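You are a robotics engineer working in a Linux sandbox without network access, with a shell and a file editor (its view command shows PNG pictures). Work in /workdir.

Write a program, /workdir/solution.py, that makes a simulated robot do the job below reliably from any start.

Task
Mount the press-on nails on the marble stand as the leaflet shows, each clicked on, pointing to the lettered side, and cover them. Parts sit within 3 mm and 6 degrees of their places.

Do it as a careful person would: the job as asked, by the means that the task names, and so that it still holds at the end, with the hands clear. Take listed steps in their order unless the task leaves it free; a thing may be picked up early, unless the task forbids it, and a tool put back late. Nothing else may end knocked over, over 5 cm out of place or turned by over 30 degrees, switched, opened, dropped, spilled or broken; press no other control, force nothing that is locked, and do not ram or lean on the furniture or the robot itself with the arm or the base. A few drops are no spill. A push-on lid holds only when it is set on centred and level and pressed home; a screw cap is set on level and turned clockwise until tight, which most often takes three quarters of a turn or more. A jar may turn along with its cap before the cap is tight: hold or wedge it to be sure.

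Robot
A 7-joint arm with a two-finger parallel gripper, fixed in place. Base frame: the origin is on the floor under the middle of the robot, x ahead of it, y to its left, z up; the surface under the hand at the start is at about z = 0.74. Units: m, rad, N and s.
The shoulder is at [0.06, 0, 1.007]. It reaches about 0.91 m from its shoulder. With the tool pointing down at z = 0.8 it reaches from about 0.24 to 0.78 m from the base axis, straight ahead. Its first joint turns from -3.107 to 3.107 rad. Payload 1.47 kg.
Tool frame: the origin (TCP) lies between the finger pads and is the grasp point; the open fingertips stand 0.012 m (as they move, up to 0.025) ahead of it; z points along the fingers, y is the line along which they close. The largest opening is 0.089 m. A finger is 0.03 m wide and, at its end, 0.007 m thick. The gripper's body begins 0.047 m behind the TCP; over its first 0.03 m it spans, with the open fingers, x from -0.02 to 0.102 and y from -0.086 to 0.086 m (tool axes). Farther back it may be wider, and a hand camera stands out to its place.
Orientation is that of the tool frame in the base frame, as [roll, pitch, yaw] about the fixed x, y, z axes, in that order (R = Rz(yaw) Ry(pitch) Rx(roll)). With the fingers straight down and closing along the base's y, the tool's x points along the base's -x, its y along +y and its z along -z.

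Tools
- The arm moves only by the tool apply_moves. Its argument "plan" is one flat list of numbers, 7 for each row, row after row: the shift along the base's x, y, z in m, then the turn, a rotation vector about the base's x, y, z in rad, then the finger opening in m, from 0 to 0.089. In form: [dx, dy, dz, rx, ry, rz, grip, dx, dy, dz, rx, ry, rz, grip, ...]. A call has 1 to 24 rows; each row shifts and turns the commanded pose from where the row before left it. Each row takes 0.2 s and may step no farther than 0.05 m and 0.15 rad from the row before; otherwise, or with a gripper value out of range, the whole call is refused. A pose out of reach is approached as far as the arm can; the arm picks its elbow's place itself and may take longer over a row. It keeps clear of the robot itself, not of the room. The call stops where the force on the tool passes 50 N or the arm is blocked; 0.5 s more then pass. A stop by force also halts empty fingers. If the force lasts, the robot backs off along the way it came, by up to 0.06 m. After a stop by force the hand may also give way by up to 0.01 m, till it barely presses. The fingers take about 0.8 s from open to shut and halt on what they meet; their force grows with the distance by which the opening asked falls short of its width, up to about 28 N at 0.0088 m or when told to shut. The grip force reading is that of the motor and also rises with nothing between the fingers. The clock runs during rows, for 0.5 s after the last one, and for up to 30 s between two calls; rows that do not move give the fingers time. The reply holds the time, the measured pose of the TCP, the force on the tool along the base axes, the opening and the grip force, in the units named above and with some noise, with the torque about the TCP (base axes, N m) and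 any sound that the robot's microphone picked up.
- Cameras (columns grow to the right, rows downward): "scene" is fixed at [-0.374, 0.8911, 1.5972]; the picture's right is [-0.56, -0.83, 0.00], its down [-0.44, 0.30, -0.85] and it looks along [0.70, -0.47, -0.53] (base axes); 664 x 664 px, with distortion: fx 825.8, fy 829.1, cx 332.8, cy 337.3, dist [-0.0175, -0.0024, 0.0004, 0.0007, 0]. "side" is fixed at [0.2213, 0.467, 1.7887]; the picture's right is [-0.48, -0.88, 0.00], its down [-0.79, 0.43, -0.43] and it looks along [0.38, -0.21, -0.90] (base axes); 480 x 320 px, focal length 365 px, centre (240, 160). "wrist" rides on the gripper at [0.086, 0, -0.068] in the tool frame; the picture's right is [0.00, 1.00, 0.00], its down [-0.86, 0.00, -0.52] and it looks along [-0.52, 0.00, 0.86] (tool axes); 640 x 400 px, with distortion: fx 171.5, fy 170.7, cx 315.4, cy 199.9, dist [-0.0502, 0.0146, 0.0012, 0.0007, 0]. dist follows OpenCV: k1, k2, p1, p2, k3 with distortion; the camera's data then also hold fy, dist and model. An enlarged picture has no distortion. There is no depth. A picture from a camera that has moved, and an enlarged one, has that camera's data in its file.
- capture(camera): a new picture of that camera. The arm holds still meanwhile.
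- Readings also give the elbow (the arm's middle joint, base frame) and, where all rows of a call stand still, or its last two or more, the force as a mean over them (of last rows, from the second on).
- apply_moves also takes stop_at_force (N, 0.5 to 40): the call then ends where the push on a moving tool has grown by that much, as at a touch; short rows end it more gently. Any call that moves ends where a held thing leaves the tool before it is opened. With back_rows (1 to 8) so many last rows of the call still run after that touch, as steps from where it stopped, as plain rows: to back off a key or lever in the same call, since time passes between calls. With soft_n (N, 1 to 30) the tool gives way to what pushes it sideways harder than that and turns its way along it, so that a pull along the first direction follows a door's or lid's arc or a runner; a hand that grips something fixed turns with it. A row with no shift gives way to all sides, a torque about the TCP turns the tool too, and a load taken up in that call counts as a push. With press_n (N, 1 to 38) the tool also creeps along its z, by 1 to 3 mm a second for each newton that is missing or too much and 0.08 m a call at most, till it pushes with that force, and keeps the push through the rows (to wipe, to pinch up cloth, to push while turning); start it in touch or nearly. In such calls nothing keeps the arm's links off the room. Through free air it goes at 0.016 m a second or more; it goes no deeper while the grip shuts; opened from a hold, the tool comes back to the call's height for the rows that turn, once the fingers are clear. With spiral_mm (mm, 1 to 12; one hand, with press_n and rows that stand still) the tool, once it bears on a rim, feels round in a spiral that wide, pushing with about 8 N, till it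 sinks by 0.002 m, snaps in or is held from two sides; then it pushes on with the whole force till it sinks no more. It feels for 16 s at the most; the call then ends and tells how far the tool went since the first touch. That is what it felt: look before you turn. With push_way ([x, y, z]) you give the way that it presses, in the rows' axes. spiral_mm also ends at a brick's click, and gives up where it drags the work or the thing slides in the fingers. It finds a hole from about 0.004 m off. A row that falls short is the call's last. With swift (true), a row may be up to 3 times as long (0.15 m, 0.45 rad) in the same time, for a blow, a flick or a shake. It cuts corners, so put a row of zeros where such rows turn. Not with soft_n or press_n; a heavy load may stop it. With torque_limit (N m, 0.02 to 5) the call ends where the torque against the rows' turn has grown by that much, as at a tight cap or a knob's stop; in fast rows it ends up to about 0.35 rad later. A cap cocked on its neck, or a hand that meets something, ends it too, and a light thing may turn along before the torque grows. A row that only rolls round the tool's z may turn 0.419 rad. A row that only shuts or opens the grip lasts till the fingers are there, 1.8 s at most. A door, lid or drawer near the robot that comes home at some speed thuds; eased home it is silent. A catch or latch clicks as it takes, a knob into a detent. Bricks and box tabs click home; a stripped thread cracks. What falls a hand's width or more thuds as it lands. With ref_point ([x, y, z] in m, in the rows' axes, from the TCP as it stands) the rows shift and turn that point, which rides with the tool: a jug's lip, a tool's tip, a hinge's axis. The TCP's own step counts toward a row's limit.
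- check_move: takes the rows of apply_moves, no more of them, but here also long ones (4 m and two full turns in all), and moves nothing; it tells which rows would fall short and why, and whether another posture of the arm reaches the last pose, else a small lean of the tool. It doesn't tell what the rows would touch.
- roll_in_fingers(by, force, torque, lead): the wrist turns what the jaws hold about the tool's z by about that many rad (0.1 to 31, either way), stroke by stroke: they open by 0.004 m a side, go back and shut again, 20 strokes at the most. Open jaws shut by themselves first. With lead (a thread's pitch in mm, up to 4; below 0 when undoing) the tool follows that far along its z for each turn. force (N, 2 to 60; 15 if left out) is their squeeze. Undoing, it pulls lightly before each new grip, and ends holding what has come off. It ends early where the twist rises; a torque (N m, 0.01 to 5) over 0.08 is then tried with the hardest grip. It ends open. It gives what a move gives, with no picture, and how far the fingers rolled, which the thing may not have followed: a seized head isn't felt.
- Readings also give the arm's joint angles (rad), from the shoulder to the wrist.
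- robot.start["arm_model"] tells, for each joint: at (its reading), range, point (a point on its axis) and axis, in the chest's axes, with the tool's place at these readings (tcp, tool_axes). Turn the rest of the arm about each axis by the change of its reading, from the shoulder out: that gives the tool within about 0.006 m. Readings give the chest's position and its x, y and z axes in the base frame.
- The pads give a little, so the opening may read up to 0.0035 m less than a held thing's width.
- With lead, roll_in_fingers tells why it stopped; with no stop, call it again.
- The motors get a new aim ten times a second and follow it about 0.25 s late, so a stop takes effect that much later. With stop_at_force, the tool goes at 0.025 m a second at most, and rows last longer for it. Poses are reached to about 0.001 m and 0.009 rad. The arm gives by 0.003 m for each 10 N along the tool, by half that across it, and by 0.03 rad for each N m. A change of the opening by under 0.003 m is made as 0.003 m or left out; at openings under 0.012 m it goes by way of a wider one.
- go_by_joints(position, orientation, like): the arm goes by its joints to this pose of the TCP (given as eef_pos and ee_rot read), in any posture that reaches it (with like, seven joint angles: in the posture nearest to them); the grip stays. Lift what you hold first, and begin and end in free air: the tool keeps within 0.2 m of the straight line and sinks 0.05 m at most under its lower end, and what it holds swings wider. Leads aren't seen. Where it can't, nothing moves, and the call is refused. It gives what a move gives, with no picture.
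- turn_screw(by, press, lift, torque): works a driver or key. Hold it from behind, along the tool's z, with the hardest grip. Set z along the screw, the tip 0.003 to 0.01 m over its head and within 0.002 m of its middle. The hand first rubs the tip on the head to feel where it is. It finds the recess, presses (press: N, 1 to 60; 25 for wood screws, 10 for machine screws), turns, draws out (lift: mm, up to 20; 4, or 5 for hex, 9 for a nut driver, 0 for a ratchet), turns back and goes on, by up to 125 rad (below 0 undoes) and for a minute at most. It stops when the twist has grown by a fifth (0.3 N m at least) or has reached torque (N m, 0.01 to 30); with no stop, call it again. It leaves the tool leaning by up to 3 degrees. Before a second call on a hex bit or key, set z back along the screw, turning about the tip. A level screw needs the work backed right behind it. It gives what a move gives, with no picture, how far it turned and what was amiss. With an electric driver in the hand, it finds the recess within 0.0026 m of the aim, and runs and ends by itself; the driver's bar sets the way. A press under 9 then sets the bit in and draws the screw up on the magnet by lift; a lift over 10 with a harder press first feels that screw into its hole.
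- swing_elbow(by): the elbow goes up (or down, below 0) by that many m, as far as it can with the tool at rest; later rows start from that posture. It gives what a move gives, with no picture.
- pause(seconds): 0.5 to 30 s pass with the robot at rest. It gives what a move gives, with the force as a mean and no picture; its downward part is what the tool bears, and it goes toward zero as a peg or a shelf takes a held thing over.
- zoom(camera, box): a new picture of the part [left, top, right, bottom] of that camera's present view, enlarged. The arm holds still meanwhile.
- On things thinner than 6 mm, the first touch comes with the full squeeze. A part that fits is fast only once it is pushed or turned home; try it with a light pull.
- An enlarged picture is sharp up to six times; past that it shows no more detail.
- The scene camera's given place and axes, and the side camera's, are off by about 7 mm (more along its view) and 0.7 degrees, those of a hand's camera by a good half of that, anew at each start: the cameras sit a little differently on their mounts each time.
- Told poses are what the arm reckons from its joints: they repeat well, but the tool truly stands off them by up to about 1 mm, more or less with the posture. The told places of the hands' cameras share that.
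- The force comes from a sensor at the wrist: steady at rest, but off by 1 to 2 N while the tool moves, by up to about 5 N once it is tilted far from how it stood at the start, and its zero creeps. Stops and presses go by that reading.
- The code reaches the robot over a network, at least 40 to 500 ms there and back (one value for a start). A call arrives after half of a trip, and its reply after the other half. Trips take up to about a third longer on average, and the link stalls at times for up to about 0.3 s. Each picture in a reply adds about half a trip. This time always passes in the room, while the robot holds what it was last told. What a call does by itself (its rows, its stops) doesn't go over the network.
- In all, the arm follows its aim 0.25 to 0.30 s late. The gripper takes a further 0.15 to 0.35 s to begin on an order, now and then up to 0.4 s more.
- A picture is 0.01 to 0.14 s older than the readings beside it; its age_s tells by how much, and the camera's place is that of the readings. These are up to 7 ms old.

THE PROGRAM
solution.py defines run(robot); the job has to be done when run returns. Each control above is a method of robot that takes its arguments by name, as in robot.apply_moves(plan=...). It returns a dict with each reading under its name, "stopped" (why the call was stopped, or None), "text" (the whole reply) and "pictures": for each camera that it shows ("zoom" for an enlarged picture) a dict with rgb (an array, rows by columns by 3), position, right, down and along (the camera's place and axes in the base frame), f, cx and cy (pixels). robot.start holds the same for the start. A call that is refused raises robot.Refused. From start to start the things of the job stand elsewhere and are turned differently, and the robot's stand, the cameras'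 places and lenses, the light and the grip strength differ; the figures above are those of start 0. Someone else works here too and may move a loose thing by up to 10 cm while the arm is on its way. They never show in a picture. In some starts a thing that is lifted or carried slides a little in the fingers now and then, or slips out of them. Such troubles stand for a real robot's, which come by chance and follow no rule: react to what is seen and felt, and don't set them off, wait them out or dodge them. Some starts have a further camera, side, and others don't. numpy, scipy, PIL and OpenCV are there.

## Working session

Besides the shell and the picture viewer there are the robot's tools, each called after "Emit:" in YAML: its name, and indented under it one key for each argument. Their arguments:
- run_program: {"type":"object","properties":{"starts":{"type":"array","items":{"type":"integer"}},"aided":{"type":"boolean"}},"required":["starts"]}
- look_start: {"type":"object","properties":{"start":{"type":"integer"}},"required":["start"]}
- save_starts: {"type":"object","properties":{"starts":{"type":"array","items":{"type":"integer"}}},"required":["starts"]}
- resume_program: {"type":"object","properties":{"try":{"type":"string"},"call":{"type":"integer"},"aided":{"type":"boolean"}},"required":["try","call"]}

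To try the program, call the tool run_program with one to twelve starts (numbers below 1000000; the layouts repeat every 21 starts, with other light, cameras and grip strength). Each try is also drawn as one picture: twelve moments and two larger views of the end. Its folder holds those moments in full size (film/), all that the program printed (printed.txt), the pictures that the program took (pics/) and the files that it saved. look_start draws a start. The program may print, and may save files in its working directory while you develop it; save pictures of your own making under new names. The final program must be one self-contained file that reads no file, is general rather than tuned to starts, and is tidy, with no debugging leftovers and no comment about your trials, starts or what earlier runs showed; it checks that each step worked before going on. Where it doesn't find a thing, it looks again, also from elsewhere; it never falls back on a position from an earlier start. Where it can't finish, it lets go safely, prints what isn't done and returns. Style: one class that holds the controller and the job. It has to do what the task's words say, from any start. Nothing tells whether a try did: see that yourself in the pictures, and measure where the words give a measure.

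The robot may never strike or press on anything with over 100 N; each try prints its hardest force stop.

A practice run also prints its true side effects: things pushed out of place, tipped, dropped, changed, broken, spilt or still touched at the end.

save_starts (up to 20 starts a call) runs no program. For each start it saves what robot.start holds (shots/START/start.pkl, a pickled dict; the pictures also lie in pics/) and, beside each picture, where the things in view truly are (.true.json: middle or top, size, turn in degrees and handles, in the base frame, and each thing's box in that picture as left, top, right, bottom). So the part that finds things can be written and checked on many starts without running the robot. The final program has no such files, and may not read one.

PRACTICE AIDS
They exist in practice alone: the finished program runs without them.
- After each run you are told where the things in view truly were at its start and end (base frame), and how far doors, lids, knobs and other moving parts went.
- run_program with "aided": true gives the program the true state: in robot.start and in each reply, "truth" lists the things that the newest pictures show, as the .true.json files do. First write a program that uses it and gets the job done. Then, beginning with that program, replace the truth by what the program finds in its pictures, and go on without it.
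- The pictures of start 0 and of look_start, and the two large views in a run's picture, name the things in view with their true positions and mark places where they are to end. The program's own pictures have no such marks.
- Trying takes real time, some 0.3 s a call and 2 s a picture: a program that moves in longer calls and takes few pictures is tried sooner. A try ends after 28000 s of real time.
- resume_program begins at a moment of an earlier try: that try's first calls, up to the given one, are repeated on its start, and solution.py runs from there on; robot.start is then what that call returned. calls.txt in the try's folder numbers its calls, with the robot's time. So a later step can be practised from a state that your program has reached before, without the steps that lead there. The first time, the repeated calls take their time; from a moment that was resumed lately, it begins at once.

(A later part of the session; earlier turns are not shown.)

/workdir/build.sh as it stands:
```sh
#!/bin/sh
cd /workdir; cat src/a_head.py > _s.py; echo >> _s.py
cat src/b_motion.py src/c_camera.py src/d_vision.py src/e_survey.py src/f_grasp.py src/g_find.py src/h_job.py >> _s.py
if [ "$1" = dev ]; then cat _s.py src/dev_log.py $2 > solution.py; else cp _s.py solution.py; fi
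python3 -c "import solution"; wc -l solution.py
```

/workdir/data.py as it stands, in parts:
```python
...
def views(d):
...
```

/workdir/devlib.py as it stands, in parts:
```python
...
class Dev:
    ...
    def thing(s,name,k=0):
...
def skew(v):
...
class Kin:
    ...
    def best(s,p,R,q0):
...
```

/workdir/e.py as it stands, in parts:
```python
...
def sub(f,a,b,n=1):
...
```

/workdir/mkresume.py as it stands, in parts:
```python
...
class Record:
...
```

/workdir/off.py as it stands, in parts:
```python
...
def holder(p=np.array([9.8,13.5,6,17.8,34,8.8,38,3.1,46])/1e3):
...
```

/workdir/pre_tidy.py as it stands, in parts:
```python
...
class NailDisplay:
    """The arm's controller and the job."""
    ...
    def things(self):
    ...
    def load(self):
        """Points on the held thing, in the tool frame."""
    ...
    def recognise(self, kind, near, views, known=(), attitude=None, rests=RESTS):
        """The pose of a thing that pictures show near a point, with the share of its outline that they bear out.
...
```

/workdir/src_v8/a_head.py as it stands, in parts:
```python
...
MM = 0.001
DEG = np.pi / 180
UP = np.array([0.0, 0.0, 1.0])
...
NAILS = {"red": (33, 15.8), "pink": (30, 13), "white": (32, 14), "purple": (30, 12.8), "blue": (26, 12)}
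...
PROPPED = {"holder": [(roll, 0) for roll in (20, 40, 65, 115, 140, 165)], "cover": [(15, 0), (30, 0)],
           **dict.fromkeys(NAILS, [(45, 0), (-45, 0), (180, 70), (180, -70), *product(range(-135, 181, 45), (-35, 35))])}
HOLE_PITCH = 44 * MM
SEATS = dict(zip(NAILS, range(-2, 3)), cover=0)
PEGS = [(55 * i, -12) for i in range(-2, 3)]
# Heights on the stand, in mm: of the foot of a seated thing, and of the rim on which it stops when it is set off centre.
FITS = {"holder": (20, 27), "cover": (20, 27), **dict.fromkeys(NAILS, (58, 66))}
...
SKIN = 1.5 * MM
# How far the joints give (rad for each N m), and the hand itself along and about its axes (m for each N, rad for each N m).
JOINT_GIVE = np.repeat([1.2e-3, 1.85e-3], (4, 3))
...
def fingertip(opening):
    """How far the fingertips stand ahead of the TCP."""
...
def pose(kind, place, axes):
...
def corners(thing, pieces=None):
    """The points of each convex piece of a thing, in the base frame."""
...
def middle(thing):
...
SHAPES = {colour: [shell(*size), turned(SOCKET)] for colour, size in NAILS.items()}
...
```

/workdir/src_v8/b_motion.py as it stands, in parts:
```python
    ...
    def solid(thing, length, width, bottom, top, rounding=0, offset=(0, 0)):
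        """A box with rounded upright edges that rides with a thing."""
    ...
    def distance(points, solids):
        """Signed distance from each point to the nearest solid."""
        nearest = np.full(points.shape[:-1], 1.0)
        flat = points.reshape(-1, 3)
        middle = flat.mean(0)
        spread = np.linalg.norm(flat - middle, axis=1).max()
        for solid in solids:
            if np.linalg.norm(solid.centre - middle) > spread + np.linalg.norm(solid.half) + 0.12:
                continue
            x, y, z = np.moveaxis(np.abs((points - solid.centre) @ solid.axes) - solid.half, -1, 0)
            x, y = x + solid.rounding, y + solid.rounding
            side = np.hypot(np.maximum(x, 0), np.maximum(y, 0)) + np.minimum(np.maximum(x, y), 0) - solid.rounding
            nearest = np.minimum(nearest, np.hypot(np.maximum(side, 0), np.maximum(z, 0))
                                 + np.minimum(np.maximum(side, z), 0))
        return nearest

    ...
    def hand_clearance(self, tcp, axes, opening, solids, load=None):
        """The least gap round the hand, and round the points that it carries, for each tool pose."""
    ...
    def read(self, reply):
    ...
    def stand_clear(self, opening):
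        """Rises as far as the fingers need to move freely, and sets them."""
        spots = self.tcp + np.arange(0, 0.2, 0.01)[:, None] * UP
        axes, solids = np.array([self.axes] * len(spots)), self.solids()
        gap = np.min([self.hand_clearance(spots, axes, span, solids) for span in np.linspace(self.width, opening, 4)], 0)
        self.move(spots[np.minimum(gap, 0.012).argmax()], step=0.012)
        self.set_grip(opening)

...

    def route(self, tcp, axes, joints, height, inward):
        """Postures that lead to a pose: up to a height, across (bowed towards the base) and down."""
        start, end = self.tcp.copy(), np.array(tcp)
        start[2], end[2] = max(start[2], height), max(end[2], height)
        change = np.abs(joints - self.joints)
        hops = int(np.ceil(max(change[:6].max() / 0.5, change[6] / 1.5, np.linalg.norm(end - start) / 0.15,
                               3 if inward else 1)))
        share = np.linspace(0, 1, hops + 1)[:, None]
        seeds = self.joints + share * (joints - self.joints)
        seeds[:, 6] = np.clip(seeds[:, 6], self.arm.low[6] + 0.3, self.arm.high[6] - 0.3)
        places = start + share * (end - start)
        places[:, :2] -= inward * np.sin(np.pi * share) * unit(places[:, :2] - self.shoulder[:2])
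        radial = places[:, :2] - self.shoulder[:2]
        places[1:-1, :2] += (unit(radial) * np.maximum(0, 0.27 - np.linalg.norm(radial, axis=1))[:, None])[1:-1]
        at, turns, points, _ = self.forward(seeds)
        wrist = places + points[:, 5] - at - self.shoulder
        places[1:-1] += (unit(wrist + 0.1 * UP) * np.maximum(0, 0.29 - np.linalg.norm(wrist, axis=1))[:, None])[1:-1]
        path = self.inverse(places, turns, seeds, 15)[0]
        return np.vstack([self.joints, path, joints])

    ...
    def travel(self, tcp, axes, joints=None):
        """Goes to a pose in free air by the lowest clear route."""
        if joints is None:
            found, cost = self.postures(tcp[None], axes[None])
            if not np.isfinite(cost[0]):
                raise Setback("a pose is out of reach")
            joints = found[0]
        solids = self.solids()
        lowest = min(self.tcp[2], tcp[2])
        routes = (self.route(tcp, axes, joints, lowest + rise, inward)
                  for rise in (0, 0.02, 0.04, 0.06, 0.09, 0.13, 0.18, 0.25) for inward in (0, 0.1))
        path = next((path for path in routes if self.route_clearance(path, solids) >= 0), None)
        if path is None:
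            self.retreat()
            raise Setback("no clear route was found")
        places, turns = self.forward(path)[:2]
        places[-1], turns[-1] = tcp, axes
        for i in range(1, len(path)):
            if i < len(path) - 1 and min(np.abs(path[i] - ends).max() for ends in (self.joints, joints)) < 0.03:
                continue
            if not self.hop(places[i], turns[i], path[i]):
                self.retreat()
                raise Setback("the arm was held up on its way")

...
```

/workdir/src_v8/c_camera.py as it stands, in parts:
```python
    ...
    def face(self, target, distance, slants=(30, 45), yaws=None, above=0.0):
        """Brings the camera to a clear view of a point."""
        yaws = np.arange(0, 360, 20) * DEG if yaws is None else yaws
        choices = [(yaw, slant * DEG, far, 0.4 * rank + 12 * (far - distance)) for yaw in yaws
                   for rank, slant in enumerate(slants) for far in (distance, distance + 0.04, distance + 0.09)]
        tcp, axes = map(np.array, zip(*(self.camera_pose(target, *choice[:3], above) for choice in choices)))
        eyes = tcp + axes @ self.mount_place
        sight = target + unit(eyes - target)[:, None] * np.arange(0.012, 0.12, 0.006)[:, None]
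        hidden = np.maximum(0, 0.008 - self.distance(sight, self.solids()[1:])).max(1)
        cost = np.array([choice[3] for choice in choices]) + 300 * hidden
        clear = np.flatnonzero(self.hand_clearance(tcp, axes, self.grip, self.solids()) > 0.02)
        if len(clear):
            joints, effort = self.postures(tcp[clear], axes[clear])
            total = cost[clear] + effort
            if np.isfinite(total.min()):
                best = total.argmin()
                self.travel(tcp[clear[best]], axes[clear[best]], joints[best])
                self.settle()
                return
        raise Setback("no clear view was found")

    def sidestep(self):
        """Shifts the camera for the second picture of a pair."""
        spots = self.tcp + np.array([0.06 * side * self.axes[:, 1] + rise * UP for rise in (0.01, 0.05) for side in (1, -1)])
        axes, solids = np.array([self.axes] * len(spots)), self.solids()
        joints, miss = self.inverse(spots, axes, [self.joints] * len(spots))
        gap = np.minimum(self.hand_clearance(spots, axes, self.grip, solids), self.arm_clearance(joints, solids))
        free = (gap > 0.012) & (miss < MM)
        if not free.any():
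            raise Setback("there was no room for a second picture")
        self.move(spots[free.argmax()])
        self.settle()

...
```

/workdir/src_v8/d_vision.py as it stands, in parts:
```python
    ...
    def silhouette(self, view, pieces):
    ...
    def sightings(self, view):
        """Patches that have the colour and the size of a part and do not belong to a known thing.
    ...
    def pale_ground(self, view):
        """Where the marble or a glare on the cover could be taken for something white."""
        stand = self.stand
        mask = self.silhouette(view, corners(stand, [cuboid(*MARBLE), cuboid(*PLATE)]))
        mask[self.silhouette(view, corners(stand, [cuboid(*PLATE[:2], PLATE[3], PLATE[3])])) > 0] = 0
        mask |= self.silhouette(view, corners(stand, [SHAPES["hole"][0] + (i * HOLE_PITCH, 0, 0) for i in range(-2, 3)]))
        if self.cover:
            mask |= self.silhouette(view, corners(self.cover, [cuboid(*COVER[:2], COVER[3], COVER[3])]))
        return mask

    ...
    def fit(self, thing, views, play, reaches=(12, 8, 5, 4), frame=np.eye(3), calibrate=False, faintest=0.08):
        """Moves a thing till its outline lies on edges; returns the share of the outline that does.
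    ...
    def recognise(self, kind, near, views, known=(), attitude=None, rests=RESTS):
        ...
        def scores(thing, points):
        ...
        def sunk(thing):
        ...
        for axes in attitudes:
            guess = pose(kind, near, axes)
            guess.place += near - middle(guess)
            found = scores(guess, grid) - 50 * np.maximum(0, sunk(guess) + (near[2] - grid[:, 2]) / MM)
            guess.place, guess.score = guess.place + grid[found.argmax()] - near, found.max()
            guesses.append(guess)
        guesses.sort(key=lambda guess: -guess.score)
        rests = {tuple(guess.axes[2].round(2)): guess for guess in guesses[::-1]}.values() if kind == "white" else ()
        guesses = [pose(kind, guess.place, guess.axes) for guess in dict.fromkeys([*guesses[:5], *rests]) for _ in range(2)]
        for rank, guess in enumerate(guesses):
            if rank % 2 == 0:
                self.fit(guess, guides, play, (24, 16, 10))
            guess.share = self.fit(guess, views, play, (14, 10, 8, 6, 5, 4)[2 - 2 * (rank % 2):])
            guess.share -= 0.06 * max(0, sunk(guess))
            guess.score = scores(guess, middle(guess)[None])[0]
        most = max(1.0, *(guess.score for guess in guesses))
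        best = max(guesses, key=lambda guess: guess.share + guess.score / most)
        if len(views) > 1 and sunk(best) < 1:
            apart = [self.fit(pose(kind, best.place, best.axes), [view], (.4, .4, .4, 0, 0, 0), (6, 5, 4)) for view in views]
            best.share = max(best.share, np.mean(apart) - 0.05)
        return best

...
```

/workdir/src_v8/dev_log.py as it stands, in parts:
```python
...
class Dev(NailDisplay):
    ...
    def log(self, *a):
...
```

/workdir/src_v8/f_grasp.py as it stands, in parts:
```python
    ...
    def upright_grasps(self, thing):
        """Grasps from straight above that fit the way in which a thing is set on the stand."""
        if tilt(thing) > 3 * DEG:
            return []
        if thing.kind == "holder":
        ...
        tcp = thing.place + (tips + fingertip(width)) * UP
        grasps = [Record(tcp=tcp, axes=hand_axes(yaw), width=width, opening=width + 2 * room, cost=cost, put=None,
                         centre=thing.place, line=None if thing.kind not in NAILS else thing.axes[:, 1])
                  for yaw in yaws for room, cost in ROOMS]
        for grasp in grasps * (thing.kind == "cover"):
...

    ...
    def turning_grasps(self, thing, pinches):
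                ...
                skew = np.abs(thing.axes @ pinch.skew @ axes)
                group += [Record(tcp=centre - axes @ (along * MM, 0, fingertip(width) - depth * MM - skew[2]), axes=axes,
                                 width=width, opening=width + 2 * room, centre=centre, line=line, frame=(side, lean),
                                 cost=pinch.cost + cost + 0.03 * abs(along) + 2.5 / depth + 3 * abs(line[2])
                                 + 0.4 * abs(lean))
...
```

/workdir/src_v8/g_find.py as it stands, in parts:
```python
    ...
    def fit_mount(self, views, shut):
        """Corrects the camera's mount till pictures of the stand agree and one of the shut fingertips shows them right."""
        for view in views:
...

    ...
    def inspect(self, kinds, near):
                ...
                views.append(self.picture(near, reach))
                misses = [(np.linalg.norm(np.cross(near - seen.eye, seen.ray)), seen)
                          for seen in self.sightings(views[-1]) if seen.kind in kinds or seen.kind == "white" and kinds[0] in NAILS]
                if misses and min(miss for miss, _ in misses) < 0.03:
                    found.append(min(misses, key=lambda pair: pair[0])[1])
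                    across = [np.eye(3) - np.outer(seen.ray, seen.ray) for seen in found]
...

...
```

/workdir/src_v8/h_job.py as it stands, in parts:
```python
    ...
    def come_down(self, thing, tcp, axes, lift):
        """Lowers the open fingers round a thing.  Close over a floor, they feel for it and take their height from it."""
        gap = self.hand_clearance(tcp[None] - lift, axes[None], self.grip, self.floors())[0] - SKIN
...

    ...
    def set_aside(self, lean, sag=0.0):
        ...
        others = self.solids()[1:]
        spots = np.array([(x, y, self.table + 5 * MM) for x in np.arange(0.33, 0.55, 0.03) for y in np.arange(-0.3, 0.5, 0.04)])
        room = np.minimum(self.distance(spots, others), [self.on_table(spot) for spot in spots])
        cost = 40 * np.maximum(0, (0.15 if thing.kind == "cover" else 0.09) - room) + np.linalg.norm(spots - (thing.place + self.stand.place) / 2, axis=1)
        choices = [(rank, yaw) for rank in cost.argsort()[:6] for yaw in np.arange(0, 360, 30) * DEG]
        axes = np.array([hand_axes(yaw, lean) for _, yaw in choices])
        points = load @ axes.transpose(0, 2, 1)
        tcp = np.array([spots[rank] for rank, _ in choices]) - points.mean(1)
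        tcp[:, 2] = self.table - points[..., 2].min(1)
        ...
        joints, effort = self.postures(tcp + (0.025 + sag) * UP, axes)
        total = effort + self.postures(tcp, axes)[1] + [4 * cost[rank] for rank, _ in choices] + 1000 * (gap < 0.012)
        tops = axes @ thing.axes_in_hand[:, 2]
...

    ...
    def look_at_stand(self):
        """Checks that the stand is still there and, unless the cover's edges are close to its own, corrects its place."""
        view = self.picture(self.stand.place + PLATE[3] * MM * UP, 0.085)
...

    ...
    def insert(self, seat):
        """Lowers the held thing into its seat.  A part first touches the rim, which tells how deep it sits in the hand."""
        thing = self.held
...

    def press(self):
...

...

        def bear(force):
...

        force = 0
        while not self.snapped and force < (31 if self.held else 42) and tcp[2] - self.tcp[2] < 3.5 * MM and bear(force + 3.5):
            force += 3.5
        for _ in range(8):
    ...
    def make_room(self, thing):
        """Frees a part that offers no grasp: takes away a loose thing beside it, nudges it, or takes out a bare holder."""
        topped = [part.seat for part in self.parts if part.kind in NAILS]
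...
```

```bash
cd /workdir && cat > p5.py <<'EOF'
from e import *
sub('a_head.py', '''           **dict.fromkeys(NAILS, [(45, 0), (-45, 0), (180, 70), (180, -70), *product(range(-135, 181, 45), (-35, 35))])}''',
'''           **dict.fromkeys(NAILS, [(45, 0), (-45, 0), (180, 70), (180, -70),
                                   *product(range(-135, 181, 45), (-35, 35))])}''')
sub('a_head.py', '''# Heights on the stand, in mm: of the foot of a seated thing, and of the rim on which it stops when it is set off centre.''',
'''# Heights on the stand, in mm: of the foot of a seated thing, and of the rim that stops it when it is off centre.''')
sub('a_head.py', '''# How far the joints give (rad for each N m), and the hand itself along and about its axes (m for each N, rad for each N m).''',
'''# How far the joints give (rad / N m), and the hand itself along and about its axes (m / N, rad / N m).''')
sub('b_motion.py', '''        gap = np.min([self.hand_clearance(spots, axes, span, solids) for span in np.linspace(self.width, opening, 4)], 0)
''', '''        spans = np.linspace(self.width, opening, 4)
        gap = np.min([self.hand_clearance(spots, axes, span, solids) for span in spans], 0)
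''')
sub('c_camera.py', '''        spots = self.tcp + np.array([0.06 * side * self.axes[:, 1] + rise * UP for rise in (0.01, 0.05) for side in (1, -1)])
''', '''        spots = self.tcp + [side * self.axes[:, 1] + rise * UP for rise in (0.01, 0.05) for side in (0.06, -0.06)]
''')
sub('d_vision.py', '''        mask |= self.silhouette(view, corners(stand, [SHAPES["hole"][0] + (i * HOLE_PITCH, 0, 0) for i in range(-2, 3)]))
''', '''        holes = [SHAPES["hole"][0] + (seat * HOLE_PITCH, 0, 0) for seat in range(-2, 3)]
        mask |= self.silhouette(view, corners(stand, holes))
''')
sub('d_vision.py', '''        guesses = [pose(kind, guess.place, guess.axes) for guess in dict.fromkeys([*guesses[:5], *rests]) for _ in range(2)]
        for rank, guess in enumerate(guesses):
            if rank % 2 == 0:
                self.fit(guess, guides, play, (24, 16, 10))
            guess.share = self.fit(guess, views, play, (14, 10, 8, 6, 5, 4)[2 - 2 * (rank % 2):])
            guess.share -= 0.06 * max(0, sunk(guess))
            guess.score = scores(guess, middle(guess)[None])[0]
''', '''        starts, guesses = dict.fromkeys([*guesses[:5], *rests]), []
        for start, guided in product(starts, (True, False)):
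            guess = pose(kind, start.place, start.axes)
            if guided:
                self.fit(guess, guides, play, (24, 16, 10))
            guess.share = self.fit(guess, views, play, (8, 6, 5, 4) if guided else (14, 10, 8, 6, 5, 4))
            guess.share -= 0.06 * max(0, sunk(guess))
            guess.score = scores(guess, middle(guess)[None])[0]
            guesses.append(guess)
''')
sub('d_vision.py', '''            apart = [self.fit(pose(kind, best.place, best.axes), [view], (.4, .4, .4, 0, 0, 0), (6, 5, 4)) for view in views]
''', '''            apart = [self.fit(pose(kind, best.place, best.axes), [view], (.4, .4, .4, 0, 0, 0), (6, 5, 4))
                     for view in views]
''')
sub('f_grasp.py', '''                group += [Record(tcp=centre - axes @ (along * MM, 0, fingertip(width) - depth * MM - skew[2]), axes=axes,
                                 width=width, opening=width + 2 * room, centre=centre, line=line, frame=(side, lean),
''', '''                group += [Record(tcp=centre - axes @ (along * MM, 0, fingertip(width) - depth * MM - skew[2]),
                                 axes=axes, width=width, opening=width + 2 * room, frame=(side, lean),
''')
sub('f_grasp.py', '''opening=width + 2 * room, cost=cost, put=None,
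                         centre=thing.place, line=None if thing.kind not in NAILS else thing.axes[:, 1])
''', '''opening=width + 2 * room, cost=cost, put=None)
''')
sub('g_find.py', '''"""Corrects the camera's mount till pictures of the stand agree and one of the shut fingertips shows them right."""''',
'''"""Corrects the camera's mount till pictures of the stand agree, and one shows the shut fingertips in place."""''')
sub('g_find.py', '''                misses = [(np.linalg.norm(np.cross(near - seen.eye, seen.ray)), seen)
                          for seen in self.sightings(views[-1]) if seen.kind in kinds or seen.kind == "white" and kinds[0] in NAILS]
''', '''                misses = [(np.linalg.norm(np.cross(near - seen.eye, seen.ray)), seen)
                          for seen in self.sightings(views[-1])
                          if seen.kind in kinds or seen.kind == "white" and kinds[0] in NAILS]
''')
sub('h_job.py', '''"""Lowers the open fingers round a thing.  Close over a floor, they feel for it and take their height from it."""''',
'''"""Lowers the open fingers round a thing.  Close over a floor, they take their height from a touch of it."""''')
sub('h_job.py', '''        spots = np.array([(x, y, self.table + 5 * MM) for x in np.arange(0.33, 0.55, 0.03) for y in np.arange(-0.3, 0.5, 0.04)])
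''', '''        spots = np.array(list(product(np.arange(0.33, 0.55, 0.03), np.arange(-0.3, 0.5, 0.04), [self.table + 5 * MM])))
''')
sub('h_job.py', '''        cost = 40 * np.maximum(0, (0.15 if thing.kind == "cover" else 0.09) - room) + np.linalg.norm(spots - (thing.place + self.stand.place) / 2, axis=1)
        choices = [(rank, yaw) for rank in cost.argsort()[:6] for yaw in np.arange(0, 360, 30) * DEG]
''', '''        cost = (40 * np.maximum(0, (0.15 if thing.kind == "cover" else 0.09) - room)
                + np.linalg.norm(spots - (thing.place + self.stand.place) / 2, axis=1))
        choices = list(product(cost.argsort()[:6], np.arange(0, 360, 30) * DEG))
''')
sub('h_job.py', "np.array([spots[rank] for rank, _ in choices])", "np.array([spots[i] for i, _ in choices])")
sub('h_job.py', "[4 * cost[rank] for rank, _ in choices]", "[4 * cost[i] for i, _ in choices]")
sub('h_job.py', '''"""Checks that the stand is still there and, unless the cover's edges are close to its own, corrects its place."""''',
'''"""Checks that the stand is still there and, unless the cover's edges are near its own, corrects its place."""''')
sub('h_job.py', '''"""Lowers the held thing into its seat.  A part first touches the rim, which tells how deep it sits in the hand."""''',
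'''"""Lowers the held thing into its seat.  A part first touches the rim, to tell how deep it sits in the hand."""''')
sub('h_job.py', '''        force = 0
        while not self.snapped and force < (31 if self.held else 42) and tcp[2] - self.tcp[2] < 3.5 * MM and bear(force + 3.5):
''', '''        force, most = 0, 31 if self.held else 42
        while not self.snapped and force < most and tcp[2] - self.tcp[2] < 3.5 * MM and bear(force + 3.5):
''')
sub('h_job.py', '''"""Frees a part that offers no grasp: takes away a loose thing beside it, nudges it, or takes out a bare holder."""''',
'''"""Frees a part that offers no grasp: takes a loose thing or a bare holder away from it, or nudges it."""''')
sub('b_motion.py', '''        middle = flat.mean(0)
        spread = np.linalg.norm(flat - middle, axis=1).max()
''', '''        centre = flat.mean(0)
        spread = np.linalg.norm(flat - centre, axis=1).max()
''')
sub('b_motion.py', "np.linalg.norm(solid.centre - middle)", "np.linalg.norm(solid.centre - centre)")
sub('b_motion.py', "def route(self, tcp, axes, joints, height, inward):\n        \"\"\"Postures that lead to a pose:", "def route(self, tcp, joints, height, inward):\n        \"\"\"Postures that lead to a place and a posture:")
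sub('b_motion.py', "self.route(tcp, axes, joints, lowest + rise, inward)", "self.route(tcp, joints, lowest + rise, inward)")
sub('c_camera.py', '''0.4 * rank + 12 * (far - distance)) for yaw in yaws
                   for rank, slant in''', '''0.4 * i + 12 * (far - distance)) for yaw in yaws
                   for i, slant in''')
s=open('src/a_head.py').read().rstrip('\n')+'\n'; open('src/a_head.py','w').write(s)
s=open('src/c_camera.py').read(); open('src/c_camera.py','w').write(s.rstrip('\n')+'\n')
s=open('src/b_motion.py').read(); open('src/b_motion.py','w').write(s.rstrip('\n')+'\n')
EOF
python3 p5.py; grep -n "grasp\.centre\|grasp\.line\|\.centre\b" src/f_grasp.py src/h_job.py | cut -c1-140; ./build.sh; awk 'length>120{print FNR": "length": "$0}' solution.py; sed -n '238,244p;648,656p' solution.py; cat k13.py | head -30
```

```text
src/f_grasp.py:84:            centre, line, width = thing.place + thing.axes @ pinch.centre, thing.axes @ pinch.line, pinch.width
1838 solution.py
        self.table, self.haze = TABLE_HEIGHT, 0
        self.calibrated = self.stand_moved = False
        self.stand = self.cover = self.leaflet = self.last_seen = None
        self.parts, self.boards, self.clutter = [], [], []

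    # ---- Kinematics and clearance

                self.face(target, 0.36 / np.cos(slant * DEG), (slant,), yaw + np.array([0, -10, 10]) * DEG, 20 * DEG)
            except Setback as setback:
                print(f"A view is left out: {setback}.")
            yield self.picture(target, 0.18)

    # ---- Colours

    def set_balance(self, views):
        """Takes the pale green table top as the reference for colour and brightness."""
from u7 import *
import re,glob,sys
from multiprocessing import Pool
def one(run):
    L=open('runs/'+run+'/log.txt').read(); j=None; out=[]; seen=set()
    for a,b,kind,rest in re.findall(r'recognise \[v(\d+) v(\d+)\] <(\w+) ([^\n]*)',L):
        if (a,kind) in seen or kind=='cover': continue
        seen.add((a,kind))
        x=[float(q) for q in re.findall(r'-?\d+\.\d*',rest)]
        if kind!='holder' and x[6]>.7: continue
        old=pose(kind,np.array(x[:3])*MM,Rotation.from_euler('xyz',x[3:6],degrees=True).as_matrix()); near=middle(old)-np.array(x[7:10])*MM
        j,va=load(run,int(a),j); j,vb=load(run,int(b),j)
        r=j.recognise(kind,near,[va,vb],j.things()+[j.leaflet])
        T=[np.array(q['centre']) for q in things(vb) if kind in q['name'] and 'board' not in q['name'] and 'towel' not in q['name']]
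        err=lambda t: min([np.linalg.norm(c-middle(t))*1e3 for c in T],default=99)
        out.append((run,a,kind,x[6],err(old),r.share,err(r),tilt(old)/DEG,tilt(r)/DEG))
    return out
if __name__=='__main__':
    R=sum(Pool(2).map(one,sorted(d[5:] for d in glob.glob('runs/02[345]_*') if d[5:]!='024_start37')),[])
    pickle.dump(R,open('k13.pkl','wb')); print(len(R))
    for r in R:
        if (r[3]>.55)!=(r[5]>.55) or r[5]>.55 and (r[6]>5.5 or abs(r[7]-r[8])>10) or r[5]<r[3]-.08: print(*r[:3],np.array(r[3:]))
```

```bash
cd /workdir && cat > k23.py <<'EOF'
from u7 import *
import pre_tidy as old
L=open('runs/026_start55/log.txt').read()
for a,b,kind,rest in re.findall(r'recognise \[v(\d+) v(\d+)\] <(\w+) ([^\n]*)',L)[4:12]:
    x=[float(q) for q in re.findall(r'-?\d+\.\d*',rest)]
    near=middle(pose(kind,np.array(x[:3])*MM,Rotation.from_euler('xyz',x[3:6],degrees=True).as_matrix()))
    j,va=load('026_start55',int(a)); j,vb=load('026_start55',int(b),j)
    r=j.recognise(kind,near,[va,vb],j.things()+[j.leaflet]); o=old.NailDisplay.recognise(j,kind,near,[va,vb],j.things()+[j.leaflet])
    print(kind,r.share,o.share,np.abs(r.place-o.place).max())
EOF
python3 k23.py; ./build.sh; cp -r src src_v9; cp solution.py final_v9.py; grep -c "" solution.py; grep -n "open(\|pickle\|truth" solution.py
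```

```text
holder 0.7917843388960204 0.7917843388960204 0.0
holder 0.7969924812030075 0.7969924812030075 0.0
red 0.8353909465020576 0.8353909465020576 0.0
purple 0.9018867924528302 0.9018867924528302 0.0
pink 0.922509225092251 0.922509225092251 0.0
blue 0.8464730290456431 0.8464730290456431 0.0
white 0.9225352112676056 0.9225352112676056 0.0
holder 0.7745358090185677 0.7745358090185677 0.0
1838 solution.py
1838
```

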